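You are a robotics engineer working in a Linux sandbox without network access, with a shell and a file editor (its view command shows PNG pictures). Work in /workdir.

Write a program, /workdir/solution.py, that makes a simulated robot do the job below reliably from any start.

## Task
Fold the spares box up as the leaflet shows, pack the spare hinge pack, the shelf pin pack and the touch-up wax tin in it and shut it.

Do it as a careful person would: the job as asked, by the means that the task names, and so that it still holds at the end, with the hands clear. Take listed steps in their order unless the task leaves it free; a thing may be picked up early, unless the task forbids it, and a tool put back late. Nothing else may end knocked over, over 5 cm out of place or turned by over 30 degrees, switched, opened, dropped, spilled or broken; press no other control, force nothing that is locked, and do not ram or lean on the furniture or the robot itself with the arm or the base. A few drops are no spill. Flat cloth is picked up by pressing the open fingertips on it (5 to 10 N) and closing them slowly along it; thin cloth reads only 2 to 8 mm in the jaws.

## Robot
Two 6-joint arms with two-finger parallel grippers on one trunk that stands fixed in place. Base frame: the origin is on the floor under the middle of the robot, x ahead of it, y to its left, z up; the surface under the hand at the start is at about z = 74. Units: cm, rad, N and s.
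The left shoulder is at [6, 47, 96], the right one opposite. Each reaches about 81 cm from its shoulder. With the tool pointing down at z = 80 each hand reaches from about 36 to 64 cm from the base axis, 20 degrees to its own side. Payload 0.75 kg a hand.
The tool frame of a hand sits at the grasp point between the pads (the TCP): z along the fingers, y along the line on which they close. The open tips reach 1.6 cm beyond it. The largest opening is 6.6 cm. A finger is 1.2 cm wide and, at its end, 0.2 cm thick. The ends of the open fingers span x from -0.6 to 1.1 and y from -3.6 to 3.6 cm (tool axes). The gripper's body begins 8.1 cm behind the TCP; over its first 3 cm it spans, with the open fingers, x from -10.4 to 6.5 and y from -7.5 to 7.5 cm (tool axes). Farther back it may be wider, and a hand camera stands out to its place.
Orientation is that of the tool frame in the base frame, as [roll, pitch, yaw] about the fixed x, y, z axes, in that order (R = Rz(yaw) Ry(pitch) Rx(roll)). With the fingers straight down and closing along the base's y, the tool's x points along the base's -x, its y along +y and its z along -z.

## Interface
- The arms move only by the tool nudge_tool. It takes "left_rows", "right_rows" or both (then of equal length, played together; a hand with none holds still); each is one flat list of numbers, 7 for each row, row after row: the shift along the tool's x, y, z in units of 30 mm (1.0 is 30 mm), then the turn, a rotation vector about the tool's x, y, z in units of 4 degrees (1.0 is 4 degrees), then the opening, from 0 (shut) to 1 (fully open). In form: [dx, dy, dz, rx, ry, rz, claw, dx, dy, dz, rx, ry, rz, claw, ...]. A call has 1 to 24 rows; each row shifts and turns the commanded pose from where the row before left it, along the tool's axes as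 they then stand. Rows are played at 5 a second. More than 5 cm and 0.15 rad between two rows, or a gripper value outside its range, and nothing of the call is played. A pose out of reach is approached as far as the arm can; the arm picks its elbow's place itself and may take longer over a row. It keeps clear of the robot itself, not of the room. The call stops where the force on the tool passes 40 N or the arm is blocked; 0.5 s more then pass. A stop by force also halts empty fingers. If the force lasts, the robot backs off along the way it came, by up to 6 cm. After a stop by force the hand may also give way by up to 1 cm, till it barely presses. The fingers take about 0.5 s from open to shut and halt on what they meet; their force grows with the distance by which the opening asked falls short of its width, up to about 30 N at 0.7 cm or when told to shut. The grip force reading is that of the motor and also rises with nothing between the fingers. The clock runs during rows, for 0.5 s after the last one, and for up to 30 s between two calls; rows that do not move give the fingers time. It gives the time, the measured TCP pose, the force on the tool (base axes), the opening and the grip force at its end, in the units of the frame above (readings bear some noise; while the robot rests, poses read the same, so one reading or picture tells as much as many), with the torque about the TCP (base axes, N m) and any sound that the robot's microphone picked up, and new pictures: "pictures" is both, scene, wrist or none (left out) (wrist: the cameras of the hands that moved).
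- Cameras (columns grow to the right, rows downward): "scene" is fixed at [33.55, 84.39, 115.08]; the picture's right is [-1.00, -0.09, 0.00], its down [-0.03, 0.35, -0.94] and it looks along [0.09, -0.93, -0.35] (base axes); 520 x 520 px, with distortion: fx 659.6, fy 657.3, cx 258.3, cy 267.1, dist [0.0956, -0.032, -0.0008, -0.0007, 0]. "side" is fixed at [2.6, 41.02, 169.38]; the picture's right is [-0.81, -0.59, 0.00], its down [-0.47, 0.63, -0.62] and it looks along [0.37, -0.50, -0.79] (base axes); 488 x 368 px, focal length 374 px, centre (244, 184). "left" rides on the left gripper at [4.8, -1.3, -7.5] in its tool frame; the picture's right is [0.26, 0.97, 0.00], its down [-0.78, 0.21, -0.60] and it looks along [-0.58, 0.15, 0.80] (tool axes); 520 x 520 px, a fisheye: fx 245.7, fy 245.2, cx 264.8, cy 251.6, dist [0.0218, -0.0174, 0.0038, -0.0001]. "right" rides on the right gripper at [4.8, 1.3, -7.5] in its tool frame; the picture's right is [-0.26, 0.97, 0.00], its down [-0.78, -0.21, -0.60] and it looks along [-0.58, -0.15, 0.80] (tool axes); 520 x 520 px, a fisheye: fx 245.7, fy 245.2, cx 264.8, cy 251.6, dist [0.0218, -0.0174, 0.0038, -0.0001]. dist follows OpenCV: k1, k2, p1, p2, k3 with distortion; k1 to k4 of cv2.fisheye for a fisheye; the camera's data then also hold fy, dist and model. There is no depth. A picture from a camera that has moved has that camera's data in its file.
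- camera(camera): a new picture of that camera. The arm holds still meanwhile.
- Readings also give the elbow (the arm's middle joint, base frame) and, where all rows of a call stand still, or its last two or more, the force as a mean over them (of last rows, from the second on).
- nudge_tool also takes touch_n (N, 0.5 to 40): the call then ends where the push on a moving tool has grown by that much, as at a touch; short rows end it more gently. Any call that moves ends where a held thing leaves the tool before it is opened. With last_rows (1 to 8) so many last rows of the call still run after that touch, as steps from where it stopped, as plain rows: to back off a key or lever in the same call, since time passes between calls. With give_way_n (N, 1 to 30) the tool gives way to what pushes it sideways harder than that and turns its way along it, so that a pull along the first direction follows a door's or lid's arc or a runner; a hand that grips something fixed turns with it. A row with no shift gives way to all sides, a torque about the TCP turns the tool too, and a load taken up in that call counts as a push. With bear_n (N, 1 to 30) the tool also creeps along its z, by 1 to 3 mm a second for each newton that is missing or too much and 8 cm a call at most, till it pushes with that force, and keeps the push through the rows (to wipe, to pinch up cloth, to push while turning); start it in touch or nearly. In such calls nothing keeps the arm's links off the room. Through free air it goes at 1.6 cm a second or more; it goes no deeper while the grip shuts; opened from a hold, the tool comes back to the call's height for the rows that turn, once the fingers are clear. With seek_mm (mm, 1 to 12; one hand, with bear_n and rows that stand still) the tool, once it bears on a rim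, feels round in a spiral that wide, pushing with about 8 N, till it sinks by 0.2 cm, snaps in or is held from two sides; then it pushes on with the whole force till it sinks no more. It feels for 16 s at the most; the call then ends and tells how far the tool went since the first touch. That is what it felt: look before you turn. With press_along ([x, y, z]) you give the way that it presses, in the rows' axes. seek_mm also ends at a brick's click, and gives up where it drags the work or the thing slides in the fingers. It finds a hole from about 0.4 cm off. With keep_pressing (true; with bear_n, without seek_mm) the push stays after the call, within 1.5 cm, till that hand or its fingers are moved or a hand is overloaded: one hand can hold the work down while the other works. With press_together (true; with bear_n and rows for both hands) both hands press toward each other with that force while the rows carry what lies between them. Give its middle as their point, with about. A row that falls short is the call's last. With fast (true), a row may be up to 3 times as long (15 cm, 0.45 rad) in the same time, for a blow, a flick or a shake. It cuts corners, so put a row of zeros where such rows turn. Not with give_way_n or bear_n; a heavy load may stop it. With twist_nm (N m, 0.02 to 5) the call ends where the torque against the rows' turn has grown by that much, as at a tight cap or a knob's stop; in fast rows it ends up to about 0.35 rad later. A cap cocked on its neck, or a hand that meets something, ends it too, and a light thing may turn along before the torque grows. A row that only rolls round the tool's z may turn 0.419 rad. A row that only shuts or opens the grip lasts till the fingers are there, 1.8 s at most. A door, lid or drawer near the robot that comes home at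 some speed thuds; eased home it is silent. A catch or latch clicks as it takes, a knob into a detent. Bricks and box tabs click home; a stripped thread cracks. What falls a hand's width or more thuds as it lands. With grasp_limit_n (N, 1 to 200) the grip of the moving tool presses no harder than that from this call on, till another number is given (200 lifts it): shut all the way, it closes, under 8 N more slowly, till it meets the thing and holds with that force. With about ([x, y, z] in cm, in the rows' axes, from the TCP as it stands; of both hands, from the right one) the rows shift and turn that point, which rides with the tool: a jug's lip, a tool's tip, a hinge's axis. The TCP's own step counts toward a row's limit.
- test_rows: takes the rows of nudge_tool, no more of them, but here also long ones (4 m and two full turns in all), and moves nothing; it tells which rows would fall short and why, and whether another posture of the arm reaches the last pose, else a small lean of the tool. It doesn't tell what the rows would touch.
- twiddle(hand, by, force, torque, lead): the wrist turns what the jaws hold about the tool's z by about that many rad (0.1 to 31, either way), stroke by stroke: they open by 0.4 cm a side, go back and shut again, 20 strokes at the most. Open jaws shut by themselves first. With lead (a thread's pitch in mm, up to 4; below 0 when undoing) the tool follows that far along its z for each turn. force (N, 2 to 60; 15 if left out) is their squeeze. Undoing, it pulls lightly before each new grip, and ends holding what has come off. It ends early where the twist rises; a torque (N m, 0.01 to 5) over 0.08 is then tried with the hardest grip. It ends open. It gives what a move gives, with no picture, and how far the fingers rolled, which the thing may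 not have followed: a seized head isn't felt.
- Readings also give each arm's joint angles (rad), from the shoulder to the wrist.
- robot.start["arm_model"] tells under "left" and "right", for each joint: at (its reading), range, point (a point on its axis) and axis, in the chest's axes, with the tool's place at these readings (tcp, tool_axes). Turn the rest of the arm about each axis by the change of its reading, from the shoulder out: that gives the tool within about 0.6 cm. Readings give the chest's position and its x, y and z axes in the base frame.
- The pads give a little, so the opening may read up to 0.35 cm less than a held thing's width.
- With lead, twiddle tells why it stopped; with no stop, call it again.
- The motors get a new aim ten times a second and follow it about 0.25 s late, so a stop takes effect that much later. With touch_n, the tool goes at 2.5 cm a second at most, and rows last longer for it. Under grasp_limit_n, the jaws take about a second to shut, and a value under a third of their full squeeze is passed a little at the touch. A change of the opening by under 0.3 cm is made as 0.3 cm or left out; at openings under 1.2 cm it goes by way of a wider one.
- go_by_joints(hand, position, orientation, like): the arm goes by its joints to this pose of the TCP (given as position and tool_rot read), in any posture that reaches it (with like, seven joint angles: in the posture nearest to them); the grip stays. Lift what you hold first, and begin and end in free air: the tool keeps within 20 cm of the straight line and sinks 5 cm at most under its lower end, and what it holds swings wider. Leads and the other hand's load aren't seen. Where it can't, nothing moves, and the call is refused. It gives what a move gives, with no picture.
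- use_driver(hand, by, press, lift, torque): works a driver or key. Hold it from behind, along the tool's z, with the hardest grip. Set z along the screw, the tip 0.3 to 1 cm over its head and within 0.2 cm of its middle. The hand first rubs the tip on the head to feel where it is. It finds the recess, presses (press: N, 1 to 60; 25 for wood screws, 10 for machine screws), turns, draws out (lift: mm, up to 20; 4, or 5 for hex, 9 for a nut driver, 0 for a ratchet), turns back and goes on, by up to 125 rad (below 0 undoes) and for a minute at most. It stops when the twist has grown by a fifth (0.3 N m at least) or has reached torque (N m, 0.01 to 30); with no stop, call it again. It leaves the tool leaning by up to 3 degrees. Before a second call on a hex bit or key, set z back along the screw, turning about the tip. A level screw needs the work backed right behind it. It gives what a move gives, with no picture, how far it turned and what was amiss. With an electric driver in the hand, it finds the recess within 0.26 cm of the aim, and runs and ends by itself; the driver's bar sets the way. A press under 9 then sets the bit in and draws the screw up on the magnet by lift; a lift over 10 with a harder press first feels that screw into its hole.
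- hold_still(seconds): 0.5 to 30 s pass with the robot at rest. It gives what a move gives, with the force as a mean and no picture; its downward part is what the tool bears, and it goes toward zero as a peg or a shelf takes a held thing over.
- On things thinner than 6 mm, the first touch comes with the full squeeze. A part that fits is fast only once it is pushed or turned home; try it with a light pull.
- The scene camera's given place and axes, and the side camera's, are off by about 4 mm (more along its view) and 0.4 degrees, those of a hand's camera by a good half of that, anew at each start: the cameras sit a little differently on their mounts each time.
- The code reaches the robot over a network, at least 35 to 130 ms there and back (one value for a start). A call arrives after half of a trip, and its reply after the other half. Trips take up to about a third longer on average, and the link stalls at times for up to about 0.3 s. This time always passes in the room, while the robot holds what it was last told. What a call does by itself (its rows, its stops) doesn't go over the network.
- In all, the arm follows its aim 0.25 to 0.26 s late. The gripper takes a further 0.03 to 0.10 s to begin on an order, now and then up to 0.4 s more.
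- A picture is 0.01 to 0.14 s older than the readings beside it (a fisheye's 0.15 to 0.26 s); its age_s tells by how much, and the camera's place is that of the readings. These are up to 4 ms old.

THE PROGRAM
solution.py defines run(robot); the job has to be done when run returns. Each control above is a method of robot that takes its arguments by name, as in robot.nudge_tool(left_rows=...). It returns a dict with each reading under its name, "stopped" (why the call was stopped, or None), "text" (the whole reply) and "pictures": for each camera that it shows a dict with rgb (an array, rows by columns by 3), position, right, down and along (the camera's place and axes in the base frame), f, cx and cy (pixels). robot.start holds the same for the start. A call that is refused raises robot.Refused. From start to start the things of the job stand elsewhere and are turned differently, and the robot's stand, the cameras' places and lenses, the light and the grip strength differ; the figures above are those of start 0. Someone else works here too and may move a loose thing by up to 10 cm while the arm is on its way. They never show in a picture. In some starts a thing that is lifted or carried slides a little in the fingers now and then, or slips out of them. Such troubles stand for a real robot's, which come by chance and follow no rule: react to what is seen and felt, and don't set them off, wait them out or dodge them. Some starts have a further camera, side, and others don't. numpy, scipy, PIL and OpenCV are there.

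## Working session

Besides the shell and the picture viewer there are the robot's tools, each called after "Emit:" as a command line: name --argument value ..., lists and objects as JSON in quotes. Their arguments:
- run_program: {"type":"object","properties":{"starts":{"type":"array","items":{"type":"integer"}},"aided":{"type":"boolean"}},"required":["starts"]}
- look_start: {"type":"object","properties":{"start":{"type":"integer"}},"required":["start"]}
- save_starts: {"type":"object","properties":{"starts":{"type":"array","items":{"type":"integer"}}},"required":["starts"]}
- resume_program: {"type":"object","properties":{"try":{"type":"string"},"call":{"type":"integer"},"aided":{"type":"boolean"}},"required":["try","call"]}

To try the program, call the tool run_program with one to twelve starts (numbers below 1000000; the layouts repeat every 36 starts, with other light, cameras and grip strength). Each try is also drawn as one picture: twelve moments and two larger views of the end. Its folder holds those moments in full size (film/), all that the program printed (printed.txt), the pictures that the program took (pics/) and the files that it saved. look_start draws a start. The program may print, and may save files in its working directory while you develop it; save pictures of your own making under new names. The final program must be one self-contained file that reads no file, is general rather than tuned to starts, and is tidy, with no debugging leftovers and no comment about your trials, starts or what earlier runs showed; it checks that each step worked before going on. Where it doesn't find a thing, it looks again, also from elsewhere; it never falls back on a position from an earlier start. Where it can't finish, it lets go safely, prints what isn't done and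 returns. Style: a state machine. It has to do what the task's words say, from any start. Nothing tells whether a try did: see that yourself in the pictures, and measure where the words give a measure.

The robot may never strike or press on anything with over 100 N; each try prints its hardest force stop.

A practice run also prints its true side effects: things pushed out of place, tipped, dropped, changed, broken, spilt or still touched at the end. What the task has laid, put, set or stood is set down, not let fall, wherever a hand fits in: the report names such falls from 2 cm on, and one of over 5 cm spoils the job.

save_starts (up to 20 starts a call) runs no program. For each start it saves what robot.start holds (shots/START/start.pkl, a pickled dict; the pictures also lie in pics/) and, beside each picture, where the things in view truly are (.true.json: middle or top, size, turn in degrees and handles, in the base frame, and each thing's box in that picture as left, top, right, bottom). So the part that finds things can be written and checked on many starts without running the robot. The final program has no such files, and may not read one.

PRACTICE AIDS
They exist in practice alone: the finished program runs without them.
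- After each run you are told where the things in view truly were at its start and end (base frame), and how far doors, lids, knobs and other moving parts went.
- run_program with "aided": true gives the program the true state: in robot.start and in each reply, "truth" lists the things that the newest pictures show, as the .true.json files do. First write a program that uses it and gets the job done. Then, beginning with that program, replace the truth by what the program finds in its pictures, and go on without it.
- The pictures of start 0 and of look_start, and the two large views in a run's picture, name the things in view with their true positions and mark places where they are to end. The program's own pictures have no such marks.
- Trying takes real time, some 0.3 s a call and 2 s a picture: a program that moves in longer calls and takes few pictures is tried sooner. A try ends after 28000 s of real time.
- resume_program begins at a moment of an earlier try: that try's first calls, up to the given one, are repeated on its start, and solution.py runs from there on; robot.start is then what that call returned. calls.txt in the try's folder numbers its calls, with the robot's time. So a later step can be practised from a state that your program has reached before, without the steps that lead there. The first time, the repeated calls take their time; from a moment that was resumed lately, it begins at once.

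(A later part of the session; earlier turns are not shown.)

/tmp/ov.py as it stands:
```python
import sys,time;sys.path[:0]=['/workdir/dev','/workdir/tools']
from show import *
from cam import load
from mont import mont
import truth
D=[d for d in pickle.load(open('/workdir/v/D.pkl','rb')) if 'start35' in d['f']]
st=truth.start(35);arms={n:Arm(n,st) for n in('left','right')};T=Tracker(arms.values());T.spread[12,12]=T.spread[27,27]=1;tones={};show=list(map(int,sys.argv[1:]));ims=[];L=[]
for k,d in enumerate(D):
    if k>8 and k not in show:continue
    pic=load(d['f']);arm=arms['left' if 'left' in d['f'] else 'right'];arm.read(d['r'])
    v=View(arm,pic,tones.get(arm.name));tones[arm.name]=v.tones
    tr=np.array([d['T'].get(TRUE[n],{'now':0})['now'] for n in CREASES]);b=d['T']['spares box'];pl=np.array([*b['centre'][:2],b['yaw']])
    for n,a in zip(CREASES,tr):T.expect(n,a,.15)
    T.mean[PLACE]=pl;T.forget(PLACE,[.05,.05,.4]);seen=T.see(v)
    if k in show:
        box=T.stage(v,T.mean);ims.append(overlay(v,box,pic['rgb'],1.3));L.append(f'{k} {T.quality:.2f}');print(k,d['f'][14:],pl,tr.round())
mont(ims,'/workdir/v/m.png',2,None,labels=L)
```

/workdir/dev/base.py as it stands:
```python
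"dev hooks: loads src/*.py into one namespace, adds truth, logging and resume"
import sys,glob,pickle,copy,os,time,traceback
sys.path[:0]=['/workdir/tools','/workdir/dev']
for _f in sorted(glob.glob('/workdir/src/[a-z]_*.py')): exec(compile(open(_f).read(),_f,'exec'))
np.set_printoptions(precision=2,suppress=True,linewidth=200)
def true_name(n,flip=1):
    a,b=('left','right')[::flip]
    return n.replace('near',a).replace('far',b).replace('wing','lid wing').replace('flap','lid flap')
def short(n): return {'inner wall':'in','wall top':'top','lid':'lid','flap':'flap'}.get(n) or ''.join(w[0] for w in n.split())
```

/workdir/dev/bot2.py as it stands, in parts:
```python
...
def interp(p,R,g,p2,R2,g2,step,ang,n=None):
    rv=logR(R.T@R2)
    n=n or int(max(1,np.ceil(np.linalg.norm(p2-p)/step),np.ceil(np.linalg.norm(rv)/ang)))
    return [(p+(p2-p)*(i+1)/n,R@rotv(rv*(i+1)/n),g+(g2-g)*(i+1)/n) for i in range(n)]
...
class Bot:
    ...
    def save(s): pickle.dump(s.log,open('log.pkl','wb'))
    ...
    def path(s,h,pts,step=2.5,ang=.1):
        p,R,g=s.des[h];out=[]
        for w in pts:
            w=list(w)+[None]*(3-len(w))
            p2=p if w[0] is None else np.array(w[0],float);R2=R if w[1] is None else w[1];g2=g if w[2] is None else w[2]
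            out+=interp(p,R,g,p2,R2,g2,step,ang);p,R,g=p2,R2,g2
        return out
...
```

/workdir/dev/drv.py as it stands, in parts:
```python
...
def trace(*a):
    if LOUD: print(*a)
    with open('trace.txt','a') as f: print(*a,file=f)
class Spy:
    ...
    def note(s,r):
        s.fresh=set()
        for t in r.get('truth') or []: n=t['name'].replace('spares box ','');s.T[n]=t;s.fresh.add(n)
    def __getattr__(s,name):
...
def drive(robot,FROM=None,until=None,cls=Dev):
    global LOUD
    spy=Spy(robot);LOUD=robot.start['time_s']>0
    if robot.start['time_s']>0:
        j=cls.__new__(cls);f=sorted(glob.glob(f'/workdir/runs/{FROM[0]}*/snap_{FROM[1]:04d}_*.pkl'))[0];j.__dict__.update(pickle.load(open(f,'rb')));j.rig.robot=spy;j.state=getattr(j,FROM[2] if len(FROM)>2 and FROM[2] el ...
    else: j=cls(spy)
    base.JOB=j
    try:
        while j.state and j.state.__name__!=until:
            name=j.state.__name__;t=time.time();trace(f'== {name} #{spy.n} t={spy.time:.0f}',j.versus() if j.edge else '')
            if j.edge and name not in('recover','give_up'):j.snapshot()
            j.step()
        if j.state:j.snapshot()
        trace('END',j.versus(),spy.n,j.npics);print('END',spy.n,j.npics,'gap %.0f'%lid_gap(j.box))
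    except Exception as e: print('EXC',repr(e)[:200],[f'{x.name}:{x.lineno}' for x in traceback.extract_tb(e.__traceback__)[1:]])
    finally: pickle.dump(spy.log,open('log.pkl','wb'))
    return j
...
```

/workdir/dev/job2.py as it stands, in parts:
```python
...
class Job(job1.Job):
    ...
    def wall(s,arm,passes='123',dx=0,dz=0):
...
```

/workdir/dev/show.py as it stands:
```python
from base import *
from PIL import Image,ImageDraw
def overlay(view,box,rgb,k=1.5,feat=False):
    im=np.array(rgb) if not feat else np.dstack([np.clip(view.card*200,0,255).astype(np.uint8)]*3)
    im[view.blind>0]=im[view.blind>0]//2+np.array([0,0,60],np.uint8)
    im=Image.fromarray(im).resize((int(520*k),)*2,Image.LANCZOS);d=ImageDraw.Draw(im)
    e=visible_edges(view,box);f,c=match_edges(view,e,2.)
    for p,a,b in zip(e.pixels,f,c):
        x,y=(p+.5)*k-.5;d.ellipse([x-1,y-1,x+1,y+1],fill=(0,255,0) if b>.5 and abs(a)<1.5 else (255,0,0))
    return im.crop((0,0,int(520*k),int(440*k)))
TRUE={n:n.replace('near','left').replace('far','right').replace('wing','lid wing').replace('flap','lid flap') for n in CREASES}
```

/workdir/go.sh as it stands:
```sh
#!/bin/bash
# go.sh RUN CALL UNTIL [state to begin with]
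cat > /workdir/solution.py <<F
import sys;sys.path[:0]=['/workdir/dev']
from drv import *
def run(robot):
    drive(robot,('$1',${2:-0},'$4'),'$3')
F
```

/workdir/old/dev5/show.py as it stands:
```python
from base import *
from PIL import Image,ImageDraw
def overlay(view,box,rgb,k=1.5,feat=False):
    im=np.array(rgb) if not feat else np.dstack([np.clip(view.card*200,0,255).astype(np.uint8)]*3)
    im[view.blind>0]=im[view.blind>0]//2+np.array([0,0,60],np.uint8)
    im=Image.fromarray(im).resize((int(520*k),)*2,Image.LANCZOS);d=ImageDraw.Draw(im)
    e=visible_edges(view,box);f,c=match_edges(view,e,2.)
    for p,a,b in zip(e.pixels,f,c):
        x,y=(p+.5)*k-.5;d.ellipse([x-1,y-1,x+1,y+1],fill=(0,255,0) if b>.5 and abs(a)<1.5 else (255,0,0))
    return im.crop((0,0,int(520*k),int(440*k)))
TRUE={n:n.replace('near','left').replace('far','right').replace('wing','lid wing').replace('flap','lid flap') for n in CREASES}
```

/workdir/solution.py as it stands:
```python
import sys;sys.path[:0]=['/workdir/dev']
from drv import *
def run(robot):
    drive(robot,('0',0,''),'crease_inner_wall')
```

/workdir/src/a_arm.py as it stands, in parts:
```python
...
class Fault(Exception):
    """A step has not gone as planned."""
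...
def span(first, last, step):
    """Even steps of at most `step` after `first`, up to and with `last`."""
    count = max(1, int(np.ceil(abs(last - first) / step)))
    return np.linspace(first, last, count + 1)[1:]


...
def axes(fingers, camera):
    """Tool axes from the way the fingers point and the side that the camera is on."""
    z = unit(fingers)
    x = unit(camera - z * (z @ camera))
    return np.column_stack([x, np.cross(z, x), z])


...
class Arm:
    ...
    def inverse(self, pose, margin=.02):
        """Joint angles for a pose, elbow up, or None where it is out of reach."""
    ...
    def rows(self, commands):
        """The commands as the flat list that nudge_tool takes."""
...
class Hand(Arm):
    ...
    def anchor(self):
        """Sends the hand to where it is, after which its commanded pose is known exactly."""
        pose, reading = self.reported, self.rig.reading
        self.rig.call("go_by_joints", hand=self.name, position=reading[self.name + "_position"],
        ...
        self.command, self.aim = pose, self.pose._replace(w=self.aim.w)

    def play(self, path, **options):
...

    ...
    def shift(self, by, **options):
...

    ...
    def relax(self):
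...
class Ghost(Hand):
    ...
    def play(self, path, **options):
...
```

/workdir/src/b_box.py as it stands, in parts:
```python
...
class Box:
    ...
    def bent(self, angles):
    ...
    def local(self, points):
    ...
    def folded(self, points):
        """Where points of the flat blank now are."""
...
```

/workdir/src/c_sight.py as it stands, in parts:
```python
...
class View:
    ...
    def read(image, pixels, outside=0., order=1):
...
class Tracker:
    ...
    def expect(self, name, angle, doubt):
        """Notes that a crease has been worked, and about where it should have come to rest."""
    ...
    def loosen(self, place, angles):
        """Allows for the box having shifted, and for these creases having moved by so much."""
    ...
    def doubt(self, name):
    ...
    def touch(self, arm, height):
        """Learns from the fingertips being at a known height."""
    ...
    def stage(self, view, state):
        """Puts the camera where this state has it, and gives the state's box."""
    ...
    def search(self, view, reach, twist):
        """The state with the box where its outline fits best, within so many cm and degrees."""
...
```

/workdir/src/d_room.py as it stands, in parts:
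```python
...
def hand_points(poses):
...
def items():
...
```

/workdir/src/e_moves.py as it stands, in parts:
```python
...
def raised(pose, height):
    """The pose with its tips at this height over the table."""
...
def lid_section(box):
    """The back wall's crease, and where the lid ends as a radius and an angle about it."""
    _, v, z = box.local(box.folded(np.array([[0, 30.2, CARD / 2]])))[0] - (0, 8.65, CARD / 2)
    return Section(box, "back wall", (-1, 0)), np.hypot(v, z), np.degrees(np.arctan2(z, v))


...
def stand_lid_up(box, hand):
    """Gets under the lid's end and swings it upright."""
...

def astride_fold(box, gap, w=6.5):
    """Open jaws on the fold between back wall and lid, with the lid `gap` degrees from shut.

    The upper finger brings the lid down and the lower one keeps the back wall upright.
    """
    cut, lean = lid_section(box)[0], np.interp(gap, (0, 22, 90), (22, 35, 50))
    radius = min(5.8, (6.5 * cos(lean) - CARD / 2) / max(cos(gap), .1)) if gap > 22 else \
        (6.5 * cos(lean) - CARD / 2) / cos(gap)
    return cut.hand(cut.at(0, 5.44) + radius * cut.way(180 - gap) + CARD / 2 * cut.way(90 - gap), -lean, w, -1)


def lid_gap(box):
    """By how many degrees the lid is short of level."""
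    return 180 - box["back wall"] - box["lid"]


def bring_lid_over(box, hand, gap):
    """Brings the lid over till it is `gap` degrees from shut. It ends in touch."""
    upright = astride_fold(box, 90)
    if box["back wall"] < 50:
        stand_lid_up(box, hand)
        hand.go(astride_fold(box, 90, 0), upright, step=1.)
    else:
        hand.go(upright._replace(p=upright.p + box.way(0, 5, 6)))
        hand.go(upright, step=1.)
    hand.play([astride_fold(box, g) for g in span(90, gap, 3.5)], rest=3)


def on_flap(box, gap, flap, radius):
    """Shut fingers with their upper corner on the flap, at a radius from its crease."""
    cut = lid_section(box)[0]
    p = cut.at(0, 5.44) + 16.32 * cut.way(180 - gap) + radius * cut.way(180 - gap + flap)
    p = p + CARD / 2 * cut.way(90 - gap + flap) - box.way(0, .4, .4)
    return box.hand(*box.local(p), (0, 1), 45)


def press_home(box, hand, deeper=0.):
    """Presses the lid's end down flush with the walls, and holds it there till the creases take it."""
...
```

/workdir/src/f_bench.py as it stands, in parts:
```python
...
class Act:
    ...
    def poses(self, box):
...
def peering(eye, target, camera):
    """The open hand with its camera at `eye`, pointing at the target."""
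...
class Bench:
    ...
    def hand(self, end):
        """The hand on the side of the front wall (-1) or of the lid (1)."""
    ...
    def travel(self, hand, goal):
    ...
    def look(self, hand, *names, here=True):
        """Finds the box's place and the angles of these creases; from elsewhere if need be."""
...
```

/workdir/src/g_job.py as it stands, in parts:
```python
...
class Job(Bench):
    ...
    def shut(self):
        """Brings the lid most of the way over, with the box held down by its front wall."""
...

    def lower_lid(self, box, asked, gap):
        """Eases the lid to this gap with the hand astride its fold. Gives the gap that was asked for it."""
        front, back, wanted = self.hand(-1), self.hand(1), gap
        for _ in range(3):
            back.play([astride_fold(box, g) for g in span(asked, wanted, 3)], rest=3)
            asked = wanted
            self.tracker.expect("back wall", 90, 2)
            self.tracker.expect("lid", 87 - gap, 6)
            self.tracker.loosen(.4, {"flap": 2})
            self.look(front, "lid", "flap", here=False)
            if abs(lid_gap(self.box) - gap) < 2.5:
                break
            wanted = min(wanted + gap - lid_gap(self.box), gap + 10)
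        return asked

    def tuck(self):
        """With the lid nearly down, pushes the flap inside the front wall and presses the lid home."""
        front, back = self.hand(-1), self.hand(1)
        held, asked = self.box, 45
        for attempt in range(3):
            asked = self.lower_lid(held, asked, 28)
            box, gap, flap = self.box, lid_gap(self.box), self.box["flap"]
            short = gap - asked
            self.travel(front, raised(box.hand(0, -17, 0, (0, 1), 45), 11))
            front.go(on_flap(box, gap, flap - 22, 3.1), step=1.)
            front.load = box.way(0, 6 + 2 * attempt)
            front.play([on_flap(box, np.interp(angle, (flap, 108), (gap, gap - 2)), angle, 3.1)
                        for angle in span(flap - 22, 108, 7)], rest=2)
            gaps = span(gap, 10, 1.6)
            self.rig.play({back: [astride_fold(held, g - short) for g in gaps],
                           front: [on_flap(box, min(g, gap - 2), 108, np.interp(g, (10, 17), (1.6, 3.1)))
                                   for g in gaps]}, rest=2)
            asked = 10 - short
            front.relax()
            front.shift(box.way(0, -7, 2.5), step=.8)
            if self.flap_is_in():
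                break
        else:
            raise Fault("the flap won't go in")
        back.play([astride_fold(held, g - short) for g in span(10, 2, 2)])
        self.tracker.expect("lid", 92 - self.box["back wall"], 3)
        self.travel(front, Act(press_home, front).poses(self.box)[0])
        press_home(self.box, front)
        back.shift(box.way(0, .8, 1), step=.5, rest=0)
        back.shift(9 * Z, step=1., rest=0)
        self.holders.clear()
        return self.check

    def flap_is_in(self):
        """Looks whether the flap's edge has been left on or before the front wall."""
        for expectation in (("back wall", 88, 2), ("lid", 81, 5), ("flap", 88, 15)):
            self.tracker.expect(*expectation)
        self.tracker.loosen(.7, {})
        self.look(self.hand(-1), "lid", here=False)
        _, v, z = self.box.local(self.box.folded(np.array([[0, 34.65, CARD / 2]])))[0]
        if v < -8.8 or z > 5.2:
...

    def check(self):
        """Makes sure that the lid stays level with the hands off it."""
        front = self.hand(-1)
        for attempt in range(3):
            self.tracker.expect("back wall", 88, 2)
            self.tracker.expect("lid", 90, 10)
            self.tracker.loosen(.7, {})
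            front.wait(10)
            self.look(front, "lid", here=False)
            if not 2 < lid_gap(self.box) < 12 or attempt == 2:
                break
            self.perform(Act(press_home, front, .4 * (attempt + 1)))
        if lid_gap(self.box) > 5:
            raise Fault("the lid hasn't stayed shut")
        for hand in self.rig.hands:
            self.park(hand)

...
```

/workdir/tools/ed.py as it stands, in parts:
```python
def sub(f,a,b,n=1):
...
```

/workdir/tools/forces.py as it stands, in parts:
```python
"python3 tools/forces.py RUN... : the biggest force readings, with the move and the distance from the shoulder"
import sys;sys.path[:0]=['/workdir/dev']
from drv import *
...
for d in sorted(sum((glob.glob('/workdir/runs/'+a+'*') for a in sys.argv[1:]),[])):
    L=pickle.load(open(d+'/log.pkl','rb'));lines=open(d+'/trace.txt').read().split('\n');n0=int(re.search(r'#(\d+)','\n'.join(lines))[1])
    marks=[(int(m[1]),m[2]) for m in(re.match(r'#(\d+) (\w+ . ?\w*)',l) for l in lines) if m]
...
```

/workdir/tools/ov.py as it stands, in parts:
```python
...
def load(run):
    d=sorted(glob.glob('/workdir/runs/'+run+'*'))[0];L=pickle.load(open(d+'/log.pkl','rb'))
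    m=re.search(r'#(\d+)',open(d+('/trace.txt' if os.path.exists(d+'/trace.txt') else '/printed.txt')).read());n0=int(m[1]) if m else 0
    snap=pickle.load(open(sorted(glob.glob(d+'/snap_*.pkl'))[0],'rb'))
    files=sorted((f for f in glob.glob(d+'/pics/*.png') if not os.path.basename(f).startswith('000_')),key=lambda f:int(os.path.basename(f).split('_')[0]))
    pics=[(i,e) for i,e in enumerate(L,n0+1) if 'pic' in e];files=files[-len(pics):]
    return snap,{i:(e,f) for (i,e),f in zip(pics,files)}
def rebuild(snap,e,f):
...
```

```bash
cd /workdir && cat > tools/tucks.py <<'E'
"python3 tools/tucks.py RUN... : the calls of the tuck in which a hand is in touch"
import sys;sys.path[:0]=['/workdir/dev']
from drv import *
for d in sorted(set(sum((glob.glob('/workdir/runs/'+a) for a in sys.argv[1:]),[]))):
    L=pickle.load(open(d+'/log.pkl','rb'));t=open(d+'/trace.txt').read();n0=int(re.search(r'#(\d+)',t)[1])
    m=re.search(r'== tuck #(\d+)',t)
    if not m: continue
    a=int(m[1]);print(d[14:]);last=None;box=None
    for i,e in enumerate(L,n0+1):
        if 'pic' in e: p=e['pic'];box=Box(p['mean'][PLACE],p['mean'][ANGLES],p['flip'])
        if i>=a-4 and 'arms' in e and box:
            T=e['T'];ang=[T[true_name(n,box.flip)]['now'] for n in ('back wall','lid','flap')]
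            B,F=(e['arms'][h] for h in ('left','right')[::box.flip])
            if last is None or np.abs(np.subtract(ang,last)).max()>2.5:
                last=ang;lean=np.degrees(np.arccos(-B['aim'].R[2,2]))
                print(' ',i,'bw%.0f lid%.0f gap%.0f flap%.0f'%(ang[0],ang[1],180-ang[0]-ang[1],ang[2]),'| B lean%.0f'%lean,((B['pose'].p-B['aim'].p)@box.R).round(1)[1:],'| F',box.local(F['aim'].p).round(1)[1:],((F['pose'].p-F['aim'].p)@box.R).round(1)[1:],np.round(T['spares box']['centre'][1],1))
E
python3 tools/tucks.py 071_start12 071_start25 073_start14 073_start34 072_start32 072_start10
```

```text
071_start12
  810 bw59 lid55 gap66 flap67 | B lean50 [ 0.  -0.1] | F [-8.8  5.9] [-0.1 -0.5] -6.6
  811 bw82 lid56 gap42 flap67 | B lean40 [-0.2  0.4] | F [-8.8  5.9] [-0.2 -0.5] -6.6
  815 bw90 lid60 gap30 flap67 | B lean36 [0.  0.2] | F [-15.   9.] [0.1 0.1] -6.7
  821 bw90 lid62 gap29 flap112 | B lean36 [-0.   0.1] | F [-6.9  9.6] [0. 0.] -6.7
  822 bw90 lid79 gap11 flap109 | B lean27 [0.  0.2] | F [-7.8  6.3] [-0.1 -0.3] -6.7
  823 bw90 lid79 gap11 flap96 | B lean27 [0.  0.2] | F [-14.8   8.8] [ 0.1 -0.1] -6.7
  827 bw90 lid88 gap3 flap92 | B lean22 [0.  0.2] | F [-11.5  12.1] [ 0.1 -0.1] -6.8
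  831 bw90 lid91 gap-1 flap89 | B lean22 [-0.1  0.1] | F [-6.   5.8] [ 0.1 -0.2] -6.8
071_start25
  783 bw59 lid54 gap67 flap65 | B lean50 [0.2 0. ] | F [-8.8  5.9] [-0.4 -0.8] -7.0
  784 bw80 lid57 gap42 flap65 | B lean40 [0.  0.5] | F [-8.8  5.9] [-0.4 -0.8] -7.0
  788 bw90 lid52 gap38 flap65 | B lean36 [-0.3  1.3] | F [-15.1   9. ] [-0.2  0. ] -7.2
  794 bw90 lid55 gap34 flap67 | B lean33 [-0.5  2. ] | F [-1.4 18.4] [-0.2  0.2] -7.5
  798 bw90 lid58 gap31 flap67 | B lean29 [-0.7  2.2] | F [-1.4 18.4] [-0.2  0.2] -7.6
  806 bw90 lid58 gap31 flap109 | B lean29 [-0.8  2.1] | F [-6.8  9.9] [-0.2  0. ] -7.8
  807 bw91 lid65 gap24 flap102 | B lean22 [-1.1  3.6] | F [-7.8  6.3] [-0.   0.1] -8.0
  808 bw91 lid64 gap26 flap67 | B lean22 [-1.2  3.7] | F [-14.8   8.8] [0.  0.1] -8.1
  812 bw87 lid62 gap31 flap67 | B lean36 [ 0.1 -0.1] | F [-11.5  12.1] [-0.2  0.1] -8.2
  816 bw88 lid58 gap34 flap67 | B lean36 [0.2 0.1] | F [-7.4 16.3] [-0.   0.2] -8.2
  820 bw89 lid63 gap28 flap67 | B lean35 [-0.2  0.3] | F [-1.4 18.4] [-0.2  0.3] -8.2
  829 bw86 lid70 gap25 flap99 | B lean35 [-0.3  0.2] | F [-7.   8.8] [-0.2  0.3] -8.2
  830 bw87 lid84 gap9 flap94 | B lean25 [-0.2  0.4] | F [-7.6  6.3] [-0.2  0. ] -8.1
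  835 bw88 lid90 gap2 flap89 | B lean22 [-0.1  0.5] | F [-7.8 15.2] [-0.   0.2] -8.1
  841 bw88 lid93 gap-1 flap86 | B lean22 [-0.2  0.2] | F [-5.6  5.8] [-0.4 -0.3] -8.1
072_start10
  818 bw60 lid53 gap67 flap65 | B lean50 [ 0.1 -0. ] | F [-8.8  5.9] [ 0.1 -0.3] -7.3
  819 bw81 lid58 gap41 flap64 | B lean40 [-0.   0.2] | F [-8.8  5.9] [ 0.1 -0.3] -7.4
  823 bw90 lid53 gap37 flap64 | B lean36 [-0.3  1.1] | F [-15.   9.] [ 0.2 -0. ] -7.6
  831 bw90 lid55 gap34 flap64 | B lean33 [-0.5  1.7] | F [-1.4 18.4] [0.3 0.1] -7.8
  835 bw90 lid59 gap31 flap64 | B lean30 [-0.5  1.9] | F [-1.4 18.4] [0.4 0.1] -7.9
  843 bw90 lid59 gap31 flap112 | B lean30 [-0.6  2. ] | F [-6.8  9.8] [0.2 0. ] -8.0
  844 bw90 lid66 gap23 flap106 | B lean22 [-0.6  3.2] | F [-7.8  6.3] [0.4 0. ] -8.1
  845 bw90 lid66 gap24 flap65 | B lean22 [-0.7  3.1] | F [-14.8   8.8] [ 0.3 -0. ] -8.2
  855 bw83 lid61 gap37 flap65 | B lean36 [-0.1  1.1] | F [-14.3  22.9] [0.3 0.2] -8.2
  869 bw86 lid71 gap24 flap65 | B lean34 [-0.2  0.4] | F [-4.6 26. ] [ 0.5 -0. ] -8.2
  877 bw86 lid67 gap27 flap65 | B lean35 [0.  0.1] | F [-8.3 15.1] [0.6 0.1] -8.2
  881 bw85 lid68 gap27 flap106 | B lean35 [0.  0.2] | F [-7.1  8.4] [0.4 0.1] -7.9
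  882 bw87 lid81 gap12 flap108 | B lean27 [-0.2  0.4] | F [-7.7  6.3] [ 0.2 -0.1] -7.9
  883 bw87 lid82 gap12 flap92 | B lean27 [-0.1  0.3] | F [-14.7   8.8] [ 0.3 -0.1] -7.9
  888 bw88 lid89 gap4 flap90 | B lean23 [-0.2  0.3] | F [-7.8 15.2] [0.4 0.2] -7.9
  893 bw88 lid92 gap-0 flap87 | B lean23 [-0.2  0.2] | F [-5.7  5.8] [ 0.2 -0. ] -7.9
072_start32
  808 bw59 lid57 gap65 flap67 | B lean50 [ 0.1 -0.3] | F [-8.8  5.9] [-0.3 -0.7] -4.6
  809 bw82 lid58 gap40 flap67 | B lean40 [-0.1  0.3] | F [-8.8  5.9] [-0.3 -0.7] -4.7
  813 bw90 lid53 gap37 flap67 | B lean36 [-0.3  1.2] | F [-15.1   9. ] [-0.2 -0.3] -5.0
  828 bw72 lid41 gap66 flap67 | B lean36 [ 0.  -0.1] | F [-7.8 22.3] [-0.2  0.1] -5.3
  833 bw54 lid35 gap91 flap67 | B lean40 [-0.1 -0.2] | F [-35.3  22. ] [ 0.1 -0.1] -5.3
  836 bw72 lid40 gap67 flap67 | B lean40 [ 0.2 -0.3] | F [-35.2  22. ] [0.1 0.1] -5.3
  840 bw46 lid31 gap103 flap67 | B lean40 [0.3 0.2] | F [-35.2  22. ] [0. 0.] -5.3
  865 bw71 lid40 gap69 flap67 | B lean40 [-0.1  0. ] | F [-35.2  22. ] [ 0.  -0.2] -5.3
  868 bw54 lid34 gap92 flap67 | B lean40 [ 0.  -0.1] | F [-35.2  22. ] [ 0.1 -0.1] -5.3
  871 bw47 lid32 gap101 flap67 | B lean40 [-0.1 -0.1] | F [-35.2  22. ] [ 0.1 -0.1] -5.3
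  891 bw50 lid33 gap97 flap67 | B lean50 [ 0. -0.] | F [-35.2  22. ] [-0.2 -0.3] -5.3
  894 bw55 lid35 gap91 flap67 | B lean40 [-0. -0.] | F [-35.1  22. ] [-0.2 -0.4] -5.3
  898 bw71 lid40 gap69 flap67 | B lean40 [ 0.1 -0.1] | F [-35.1  22. ] [-0.2 -0.3] -5.3
  901 bw46 lid31 gap103 flap67 | B lean40 [-0.2 -0.2] | F [-35.1  22. ] [-0.2 -0.3] -5.4
  922 bw50 lid33 gap97 flap67 | B lean50 [ 0.  -0.1] | F [-3.1 22.6] [0.2 0.1] -5.3
  924 bw68 lid40 gap73 flap67 | B lean50 [ 0.1 -0. ] | F [-3.1 22.6] [0.1 0. ] -5.3
  925 bw87 lid50 gap44 flap67 | B lean40 [-0.1  0.1] | F [-3.1 22.6] [0.2 0. ] -5.3
  926 bw90 lid59 gap30 flap67 | B lean36 [-0.1  0.2] | F [-3.1 22.6] [0.2 0. ] -5.3
  934 bw90 lid60 gap29 flap110 | B lean36 [-0.2  0.2] | F [-6.9  9.7] [-0.1  0.1] -5.4
  935 bw87 lid83 gap10 flap102 | B lean27 [0.  0.2] | F [-7.8  6.3] [-0.2 -0.2] -5.4
  936 bw87 lid84 gap9 flap93 | B lean27 [0.  0.2] | F [-14.8   8.8] [ 0.  -0.1] -5.4
  941 bw90 lid87 gap3 flap92 | B lean22 [-0.1  0.4] | F [-7.8 15.2] [0.2 0.3] -5.4
  947 bw90 lid91 gap-0 flap89 | B lean22 [-0.2  0.3] | F [-5.8  5.8] [ 0.2 -0.1] -5.4
073_start14
  874 bw62 lid47 gap70 flap65 | B lean50 [ 0.2 -0. ] | F [-8.8  5.9] [-0.  -0.4] -7.0
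  875 bw80 lid57 gap42 flap65 | B lean40 [-0.   0.3] | F [-8.8  5.9] [-0.  -0.4] -7.0
  879 bw90 lid60 gap29 flap65 | B lean36 [-0.1  0.1] | F [-15.   9.] [ 0.1 -0.1] -7.0
  885 bw90 lid63 gap28 flap109 | B lean36 [-0.1  0.1] | F [-6.9  9.3] [-0.1 -0.2] -7.0
  886 bw87 lid82 gap11 flap106 | B lean28 [0.1 0.2] | F [-7.7  6.3] [-0.  -0.2] -7.0
  887 bw87 lid82 gap10 flap93 | B lean28 [0.1 0.1] | F [-14.7   8.8] [-0.  -0.1] -7.0
  891 bw90 lid85 gap5 flap94 | B lean23 [-0.   0.3] | F [-11.5  12.1] [0.1 0. ] -7.0
  895 bw89 lid92 gap-0 flap88 | B lean23 [-0.1  0.1] | F [-5.8  5.8] [ 0.1 -0. ] -7.0
073_start34
  952 bw61 lid52 gap68 flap65 | B lean50 [ 0.2 -0.2] | F [-8.8  5.9] [ 0.  -0.4] -7.5
  953 bw81 lid58 gap41 flap65 | B lean40 [-0.   0.2] | F [-8.8  5.9] [ 0.  -0.4] -7.5
  957 bw90 lid53 gap36 flap65 | B lean36 [-0.2  1.1] | F [-15.   9.] [-0.1 -0. ] -7.5
  965 bw90 lid58 gap31 flap65 | B lean30 [-0.5  1.9] | F [-13.9  14.5] [ 0.1 -0.2] -7.9
  971 bw90 lid58 gap31 flap113 | B lean30 [-0.6  1.8] | F [-6.9  9.8] [ 0.  -0.1] -8.1
  972 bw90 lid66 gap23 flap104 | B lean22 [-0.7  3.1] | F [-7.9  6.3] [ 0.1 -0.2] -8.2
  973 bw90 lid66 gap23 flap67 | B lean22 [-0.8  3. ] | F [-14.9   8.8] [0. 0.] -8.3
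  977 bw83 lid61 gap37 flap67 | B lean36 [0. 1.] | F [-11.5  12.1] [0.2 0.2] -8.1
  981 bw89 lid57 gap34 flap67 | B lean33 [-0.5  1.8] | F [-13.9  14.4] [0.1 0.3] -8.1
  985 bw89 lid60 gap31 flap67 | B lean30 [-0.5  2. ] | F [-13.9  14.4] [ 0.2 -0.1] -8.1
  991 bw89 lid60 gap31 flap112 | B lean30 [-0.5  1.9] | F [-6.8  9.8] [ 0.1 -0.1] -8.2
  992 bw90 lid66 gap23 flap106 | B lean22 [-0.7  3.1] | F [-7.8  6.3] [ 0.2 -0.1] -8.2
  993 bw90 lid66 gap23 flap67 | B lean22 [-0.8  3.1] | F [-14.8   8.8] [ 0.1 -0. ] -8.3
  997 bw87 lid64 gap29 flap66 | B lean36 [-0.  -0.2] | F [-11.5  12.1] [0.1 0.2] -8.4
  1003 bw84 lid66 gap29 flap103 | B lean36 [0.  0.1] | F [-6.5  9.6] [0.2 0.1] -8.2
  1004 bw87 lid81 gap12 flap106 | B lean27 [-0.2  0.2] | F [-7.4  6.3] [0.2 0. ] -8.2
  1005 bw87 lid82 gap12 flap92 | B lean27 [-0.2  0.2] | F [-14.4   8.8] [ 0.1 -0. ] -8.2
  1010 bw88 lid88 gap4 flap90 | B lean22 [-0.2  0.4] | F [-7.8 15.2] [0.2 0.2] -8.2
  1015 bw88 lid92 gap0 flap87 | B lean22 [-0.2  0.1] | F [-5.6  5.8] [0.1 0. ] -8.2
```

```bash
cd /workdir
cat tools/ed.py; PYTHONPATH=tools python3 - <<'E'
from ed import *
cut('e','def astride_fold(','def lid_gap(','''def astride_fold(box, gap):
    """Open jaws on the fold between back wall and lid, with the lid `gap` degrees from shut.

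    The upper finger brings the lid down, and the back wall up with it. The lower one passes the
    fold well outside, then closes in to keep the back wall upright.
    """
    cut = lid_section(box)[0]
    fold = cut.at(0, CARD / 2) + 5.3 * cut.way(min(90, 123 - gap))
    lean = np.interp(gap, (0, 10, 20, 36, 50), (30, 32, 36.5, 46, 42))
    return cut.hand(fold + 5 * cut.way(180 - gap) + CARD / 2 * cut.way(90 - gap), -lean,
                    np.interp(gap, (28, 36), (5.95, 6.5)), -1)


''')
cut('e','def bring_lid_over(','def on_flap(','''def bring_lid_over(box, hand, gap):
    """Brings the lid over till it is `gap` degrees from shut. It ends in touch."""
    astride = astride_fold(box, 68)
    stand_lid_up(box, hand)
    hand.go(Pose(astride.p - OPEN / 2 * lid_section(box)[0].way(-42), astride.R, 0), astride, step=1.)
    hand.play([astride_fold(box, g) for g in span(68, gap, 2.5)], rest=3)


''')
cut('g','    def lower_lid(','    def check(','''    def tuck(self):
        """With the lid nearly down, pushes the flap inside the front wall and presses the lid home."""
        front, back = self.hand(-1), self.hand(1)
        held, asked = self.box, 45
        for attempt in range(3):
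            back.play([astride_fold(held, gap) for gap in span(asked, 27, 2.5)], rest=3)
            self.look_at_lid(27, (self.box["flap"], 6), "flap")
            box, gap, flap = self.box, lid_gap(self.box), self.box["flap"]
            if gap > 35:
                raise Fault("the lid hasn't come down")
            self.travel(front, raised(box.hand(0, -17, 0, (0, 1), 45), 11))
            front.go(on_flap(box, gap, flap - 22, 3.1), step=1.)
            front.load = box.way(0, 6 + 2 * attempt)
            front.play([on_flap(box, np.interp(angle, (flap, 108), (gap, gap - 2)), angle, 3.1)
                        for angle in span(flap - 22, 108, 7)], rest=2)
            gaps, asked = span(gap, 10, 1.6), 10 - max(0, gap - 27)
            self.rig.play({back: [astride_fold(held, g + asked - 10) for g in gaps],
                           front: [on_flap(box, min(g, gap - 2), 108, np.interp(g, (10, 17), (1.6, 3.1)))
                                   for g in gaps]}, rest=2)
            front.relax()
            front.shift(box.way(0, -7, 2.5), step=.8)
            if self.flap_is_in():
                break
        else:
            raise Fault("the flap won't go in")
        back.play([astride_fold(held, gap) for gap in span(asked, asked - 8, 2)])
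        self.tracker.expect("lid", 92 - self.box["back wall"], 3)
        self.travel(front, Act(press_home, front).poses(self.box)[0])
        press_home(self.box, front)
        back.shift(box.way(0, .8, 1), step=.5, rest=0)
        back.shift(9 * Z, step=1., rest=0)
        self.holders.clear()
        return self.check

    def look_at_lid(self, gap, flap, *names):
        """Measures the lid, which should be about `gap` degrees from shut on an upright back wall."""
        self.tracker.loosen(.6, {})
        for expectation in (("back wall", 89, 2), ("lid", 91 - gap, 6), ("flap", *flap)):
            self.tracker.expect(*expectation)
        self.look(self.hand(-1), "lid", *names, here=False)

    def flap_is_in(self):
        """Looks whether the flap's edge has been left on or before the front wall."""
        self.look_at_lid(10, (75, 28))
        if self.tracker.doubt("flap") >= UNSURE:
            self.tracker.expect("flap", 90, 3)
        _, v, z = self.box.local(self.box.folded(np.array([[0, 34.65, CARD / 2]])))[0]
        return v > -8.8 and z < 5.2

''')
E
python3 tools/ov.py 073_start31 846 862; python3 tools/ov.py 073_start14 | tail -1 | cut -c1-2000 | tr ',' '\n' | tail -8 | tr '\n' ' '
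```

```text
def sub(f,a,b,n=1):
    f=f if '/' in f else [x for x in __import__('glob').glob('/workdir/src/'+f+'_*.py')][0]
    s=open(f).read(); assert a in s,(f,a); assert n!=1 or s.count(a)==1,('many',f,a); open(f,'w').write(s.replace(a,b))
def cut(f,a,b,new):
    "replace from the start of a up to (not including) b"
    f=f if '/' in f else [x for x in __import__('glob').glob('/workdir/src/'+f+'_*.py')][0]
    s=open(f).read(); assert s.count(a)==1,('count',s.count(a),a); i=s.index(a); k=s.index(b,i+1) if b else len(s); open(f,'w').write(s[:i]+new+s[k:])
846 True q0.80 top=75(5)/82 in=100(6)/97 flap=88(15)/26 nfe=90(5)/90 ffe=90(5)/90 fbe=90(2)/93 e-0.6,0.4,1
862 False q0.49 top=75(5)/89 in=100(6)/90 bw=88(2)/84 lid=90(10)/56 flap=88(3)/2 nfe=90(5)/90 ffe=90(5)/90 e-0.4,0.3,1
 834  841  857  862  869  882  890  904] 
```

View /workdir/v/ov.png

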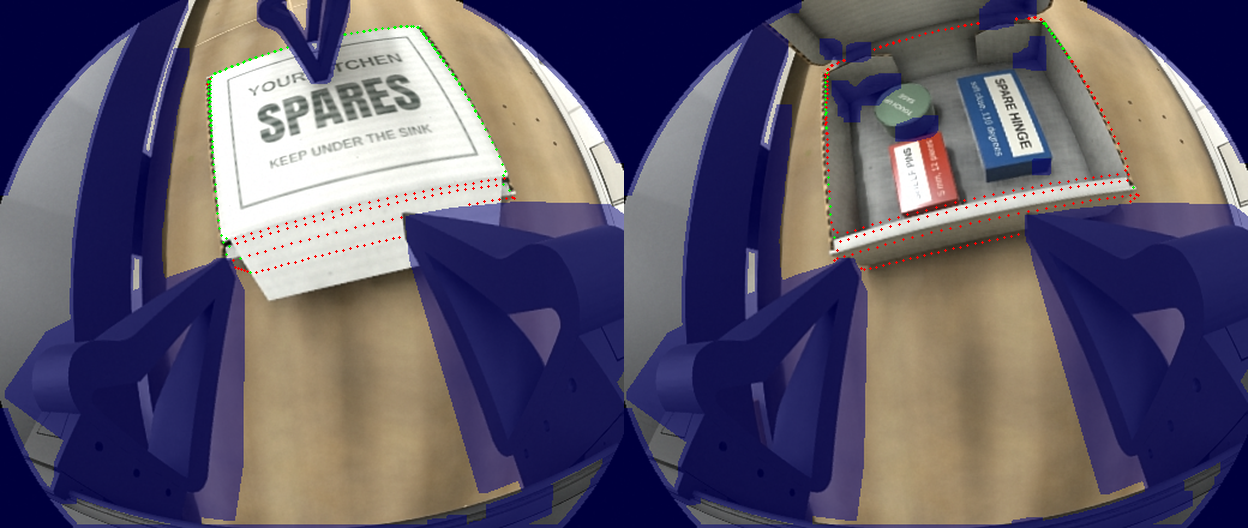

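```bash
cd /workdir && cat > tools/flapin.py <<'E'
import sys;sys.path[:0]=['/workdir/dev','/workdir/tools']
from ov import *
for d in sorted(glob.glob('/workdir/runs/07[1-3]_*')):
    run=os.path.basename(d)
    if not glob.glob(d+'/snap_*tuck*'): continue
    snap,P=load(run+'/../'+run) if 0 else load(run[:-1]+'['+run[-1]+']')
    for c,(e,f) in P.items():
        p=e['pic'];k=ANGLES.start+CREASES.index('flap')
        if abs(p['mean'][k]-88)<.01 and p['spread'][k,k]>200:
            tr,v,rgb=rebuild(snap,e,f);tr.expect('flap',75,28);ok=tr.see(v,13)
            b=tr.box;T=e['T']
            if tr.doubt('flap')>=UNSURE: b=b.bent({'flap':90})
            print(run,c,ok,'q%.2f'%tr.quality,'flap %.0f(%.0f)/%.0f lid %.0f/%.0f bw %.0f/%.0f'%(tr.box['flap'],tr.doubt('flap'),T['lid flap']['now'],b['lid'],T['lid']['now'],b['back wall'],T['back wall']['now']),b.local(b.folded(np.array([[0, 34.65, CARD / 2]])))[0].round(1))
E
sed -i "s#d=sorted(glob.glob('/workdir/runs/'+run+'\*'))\[0\];L#d=sorted(glob.glob('/workdir/runs/'+run+'*'),key=len)[0];L#" tools/ov.py; python3 tools/flapin.py
```

```text
071_start12 826 True q0.86 flap 75(28)/96 lid 81/79 bw 88/90 [-0.  -8.1  4.3]
071_start21 1019 True q0.84 flap 65(2)/65 lid 70/65 bw 86/90 [ 0.  -9.2  9.2]
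071_start21 1051 True q0.90 flap 75(28)/92 lid 82/84 bw 88/87 [-0.  -8.   3.8]
071_start25 811 True q0.81 flap 67(2)/67 lid 68/64 bw 86/91 [-0.  -9.   9.5]
071_start25 834 True q0.85 flap 75(28)/92 lid 83/84 bw 87/87 [-0.  -7.9  3.7]
072_start10 848 True q0.84 flap 65(2)/65 lid 70/66 bw 86/90 [ 0.  -9.3  9. ]
072_start10 851 False q0.43 flap 75(28)/65 lid 81/66 bw 88/90 [-0.  -8.   4.3]
072_start10 854 True q0.76 flap 67(5)/65 lid 69/66 bw 87/90 [ 0.  -7.8  8. ]
072_start10 887 True q0.77 flap 75(28)/93 lid 81/82 bw 88/87 [-0.  -8.   4.4]
072_start20 893 True q0.88 flap 68(2)/92 lid 86/86 bw 88/87 [-0.  -9.5  3.4]
072_start32 940 True q0.78 flap 75(28)/93 lid 83/83 bw 89/88 [ 0.  -8.   3.6]
073_start14 890 True q0.71 flap 75(28)/93 lid 81/82 bw 88/87 [ 0. -8.  4.]
073_start3 926 True q0.82 flap 68(2)/68 lid 70/66 bw 87/90 [ 0.  -9.2  8.8]
073_start3 951 True q0.75 flap 75(28)/93 lid 80/82 bw 89/87 [ 0.  -8.1  4.3]
073_start31 846 True q0.88 flap 28(3)/26 lid 88/87 bw 89/91 [  0.  -11.5   4.2]
073_start34 976 True q0.78 flap 67(2)/67 lid 70/66 bw 86/90 [ 0.  -9.2  8.9]
073_start34 996 True q0.82 flap 64(2)/67 lid 69/66 bw 88/90 [ 0.  -9.5  8.7]
073_start34 1009 True q0.87 flap 75(28)/93 lid 81/82 bw 88/87 [ 0.  -8.   4.3]
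```

```bash
cd /workdir && python3 - <<'E'
import sys;sys.path[:0]=['/workdir/dev','/workdir/tools']
from ov import *
snap,P=load('072_start20');e,f=P[893];tr,v,rgb=rebuild(snap,e,f);tr.expect('flap',75,28);tr.see(v,13)
a=overlay(v,tr.stage(v,tr.mean),rgb,1.6).crop((150,0,750,500));b=Image.fromarray(rgb).resize((832,832)).crop((150,0,750,500))
S=Image.new('RGB',(1200,500));S.paste(a,(0,0));S.paste(b,(600,0));S.save('v/ov.png')
E
```

```text
(no output)
```

View /workdir/v/ov.png

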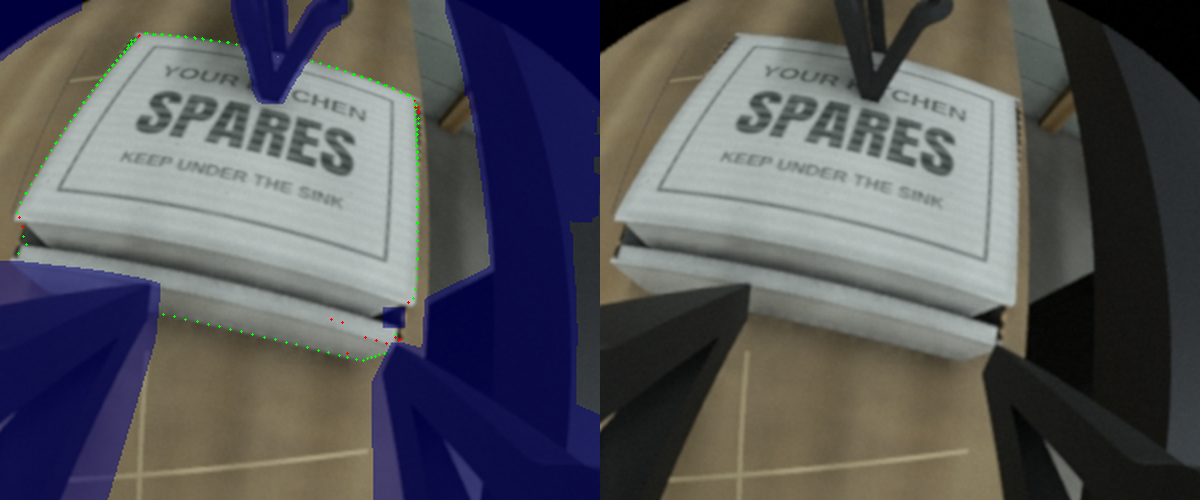

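```bash
cd /workdir && PYTHONPATH=tools python3 - <<'E'
from ed import *
sub('g','self.look_at_lid(27, (self.box["flap"], 6), "flap")','self.look_at_lid(27, (self.box["flap"], 12), "flap")')
cut('g','    def flap_is_in(','    def check(','''    def flap_is_in(self):
        """Looks at the lid's height, then from right above for a flap before the front wall."""
        front = self.hand(-1)
        self.look_at_lid(10, (75, 28))
        self.tracker.expect("flap", 75, 28)
        self.travel(front, peering(self.box.at(0, -8, 27), self.box.at(0, -4, 5), self.box.way(0, 1)))
        self.look(front)
        edge = self.box.local(self.box.folded(np.array([[0, 34.65, CARD / 2]])))[0]
        if lid_gap(self.box) > 15 or self.tracker.doubt("flap") < UNSURE and edge[1] < -9.3:
            return False
        self.tracker.expect("flap", 90, 3)
        return True

''')
E
./go.sh 073_start31 802 none; cat tools/tucks.py >/dev/null
```

```text
(no output)
```

Emit:
resume_program --try "073_start31" --call 802 --aided true

```text
start 31: the program ran to its end; ended at 1894 s after 55 calls; force stops 0; side effects: none; picture: runs/076_start31/film.png
truly, at the start (base frame, cm): spares box middle [40.2, -14.3, 74.1], turned 22.0 degrees; spare hinge pack middle [41.9, -41.9, 75.2], turned 178.0 degrees; spares box inside top [40.2, -14.2, 74.3], turned 22.0 degrees; shelf pin pack middle [28.8, -44.1, 75.1], turned 62.0 degrees; touch-up wax tin middle [45.2, 26.3, 75.2], turned -97.0 degrees; spares box back wall middle [36.1, -3.8, 74.1], turned to -0.0 degrees (shut 90.0, open 0.0); spares box lid middle [32.1, 6.2, 74.1], turned to 0.0 degrees (shut 90.0, open 0.0); spares box left lid wing middle [21.5, 2.4, 74.1], turned to 0.0 degrees (shut 90.0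, open 0.0); spares box left back ear middle [24.7, -8.4, 74.1], turned to 0.0 degrees (shut 90.0, open 0.0); spares box lid flap middle [28.2, 15.8, 74.1], turned to 0.0 degrees (shut 90.0, open 0.0); spares box right lid wing middle [42.4, 10.7, 74.1], turned to 0.0 degrees (shut 90.0, open 0.0); spares box right back ear middle [47.5, 0.7, 74.1], turned to 0.0 degrees (shut 90.0, open 0.0); spares box left side middle [28.8, -18.9, 74.1], turned to 0.0 degrees (shut 90.0, open 0.0); spares box left front ear middle [33.0, -29.3, 74.1], turned to -0.0 degrees (shut 90.0, open 0.0); spares box inner wall middle [46.6, -30.4, 74.1], turned to -0.0 degrees (shut 90.0, open 0.0); spares box wall top middle [45.5, -27.6, 74.1], turned to -0.0 degrees (shut 90.0, open 0.0)
truly, at the end (base frame, cm): spares box middle [36.2, -7.3, 74.1], turned 8.0 degrees; spare hinge pack middle [39.6, -6.6, 75.5], turned -82.0 degrees; spares box inside top [36.2, -7.1, 74.3], turned 8.0 degrees; shelf pin pack middle [33.2, -10.9, 75.4], turned 99.0 degrees; touch-up wax tin middle [31.8, -4.1, 75.5], turned 134.0 degrees; spares box wall top middle [37.3, -15.6, 79.5], turned to 82.2 degrees (shut 90.0, open 0.0); spares box left front ear middle [30.7, -16.5, 76.8], turned to 89.6 degrees (shut 90.0, open 0.0); spares box front wall middle [37.4, -15.9, 76.8], turned to 89.5 degrees (shut 90.0, open 0.0); spares box inner wall middle [37.3, -15.2, 76.9], turned to 97.0 degrees (shut 90.0, open 0.0); spares box lid flap middle [37.2, -14.8, 76.7], turned to 85.7 degrees (shut 90.0, open 0.0); spares box left side middle [26.6, -8.6, 76.8], turned to 89.6 degrees (shut 90.0, open 0.0); spares box left lid wing middle [27.0, -8.1, 77.1], turned to 90.3 degrees (shut 90.0, open 0.0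); spares box lid middle [36.1, -6.6, 79.2], turned to 94.1 degrees (shut 90.0, open 0.0); spares box right lid wing middle [45.2, -5.6, 77.1], turned to 91.5 degrees (shut 90.0, open 0.0); spares box right side middle [45.8, -6.0, 76.8], turned to 89.6 degrees (shut 90.0, open 0.0); spares box back wall middle [35.0, 1.4, 76.8], turned to 87.7 degrees (shut 90.0, open 0.0)
truly, parts that move: spares box back wall turns from 90 (shut) to 0 (open) degrees: -0 at the start, -0.7 to 90.5 on the way, 87.7 at the end; spares box lid turns from 90 (shut) to 0 (open) degrees: 0 at the start, -1.6 to 94.1 on the way, 94.1 at the end; spares box left lid wing turns from 90 (shut) to 0 (open) degrees: 0 at the start, 0 to 152.1 on the way, 90.3 at the end; spares box left back ear turns from 90 (shut) to 0 (open) degrees: 0 at the start, -30.2 to 146.1 on the way, 89.6 at the end; spares box lid flap turns from 90 (shut) to 0 (open) degrees: 0 at the start, -12.4 to 122 on the way, 85.7 at the end; spares box right lid wing turns from 90 (shut) to 0 (open) degrees: 0 at the start, 0 to 154.1 on the way, 91.5 at the end; spares box right back ear turns from 90 (shut) to 0 (open) degrees: 0 at the start, -28 to 144.6 on the way, 89.5 at the end; spares box left side turns from 90 (shut) to 0 (open) degrees: 0 at the start, 0 to 147.4 on the way, 89.6 at the end
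== shut #802 t=1713 top=76/82 in=100/97 lid=23/26 flap=62/61 ns=89/89 nW=91/91 nbe=87/86 fs=89/89 fW=92/92 fbe=85/85 @35.4,-6.1,8 e-0.6,0.5,0
#802 press r
#810 bring_lid_over l
== tuck #822 t=1772 fw=89/90 top=75/82 in=100/97 bw=2/85 lid=24/48 flap=62/61? ns=89/89? nW=92/91 nfe=90/90 nbe=90/89 fs=89/89? fW=92/92 ffe=90/90 fbe=90/89 @35.3,-6.1,9 e-0.7,0.5,1
#828   look r 1p q0.62 lid=63/61 flap=61/61 @35.6,-6.7,8 e-0.6,0.6,0
#838   look r 1p q0.84 lid=81/82 @35.5,-6.6,8 e-0.7,0.7,0
#842   look r 1p q0.87  @35.6,-6.6,8 e-0.6,0.7,0
== check #851 t=1869 fw=89/90 top=75/82 in=100/97 bw=89/88 lid=3/94 flap=90/86 ns=90/90? nW=92/90? nfe=90/90 nbe=90/90 fs=89/90? fW=92/92 ffe=90/90 fbe=90/90 @35.6,-6.6,8 e-0.6,0.7,0
#856   look r 1p q0.87 lid=91/94 @35.7,-6.7,9 e-0.5,0.6,1
END fw=89/90 top=75/82 in=100/97 bw=89/88? lid=91/94 flap=90/86 ns=92/90 nW=92/90 nfe=90/90 nbe=90/90? fs=91/90 fW=92/92 ffe=90/90 fbe=90/90? @35.7,-6.7,9 e-0.5,0.6,1 857 125
END 857 125 gap 0
```

```bash
cd /workdir && cat > solution.py <<'E'
import sys;sys.path[:0]=['/workdir/dev']
from drv import *
def run(robot):
    j=Job(robot);h=j.rig.hands[1];h.anchor()
    out=open('probe.txt','w')
    def ok(pose):
        above=raised(pose._replace(p=np.array([34,pose.p[1],0.])),22)
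        if h.inverse(pose) is None: return None
        path=[above,raised(above,pose.p[2]-TABLE),pose]
        t=robot.test_rows(right_rows=h.rows(path))['text']
        return t
    first=True
    for y in (-6,-25):
      for name,cam,lean,w in (('cam+y',Y,0,4.5),('cam+y',Y,0,0),('cam+y',Y,20,4.5),('cam-y',-Y,0,6.6),('cam-x',-X,0,6.6),('cam-x',-X,0,0),('cam+x',X,0,6.6),('cam-x',-X,20,6.6)):
        for z in (.5,3,5):
            R=axes(cam*sin(lean)-Z*cos(lean),cam);lo,hi=17.,33.
            for _ in range(6):
                x=(lo+hi)/2;pose=Pose(np.array([x,y,TABLE+z]),R,w);t=ok(pose)
                if t and first: print(t[:300]);first=False
                if t is None or 'body' in t: lo=x
                else: hi=x
            pose=Pose(np.array([hi,y,TABLE+z]),R,w)
            print(y,name,lean,w,z,'x>%.1f'%hi,'my gap %.1f'%PLATFORM.gap(hand_points([pose]))[0],'' if h.inverse(pose._replace(p=pose.p-.5*X)) is not None else 'IK',file=out)
E
```

```text
(no output)
```

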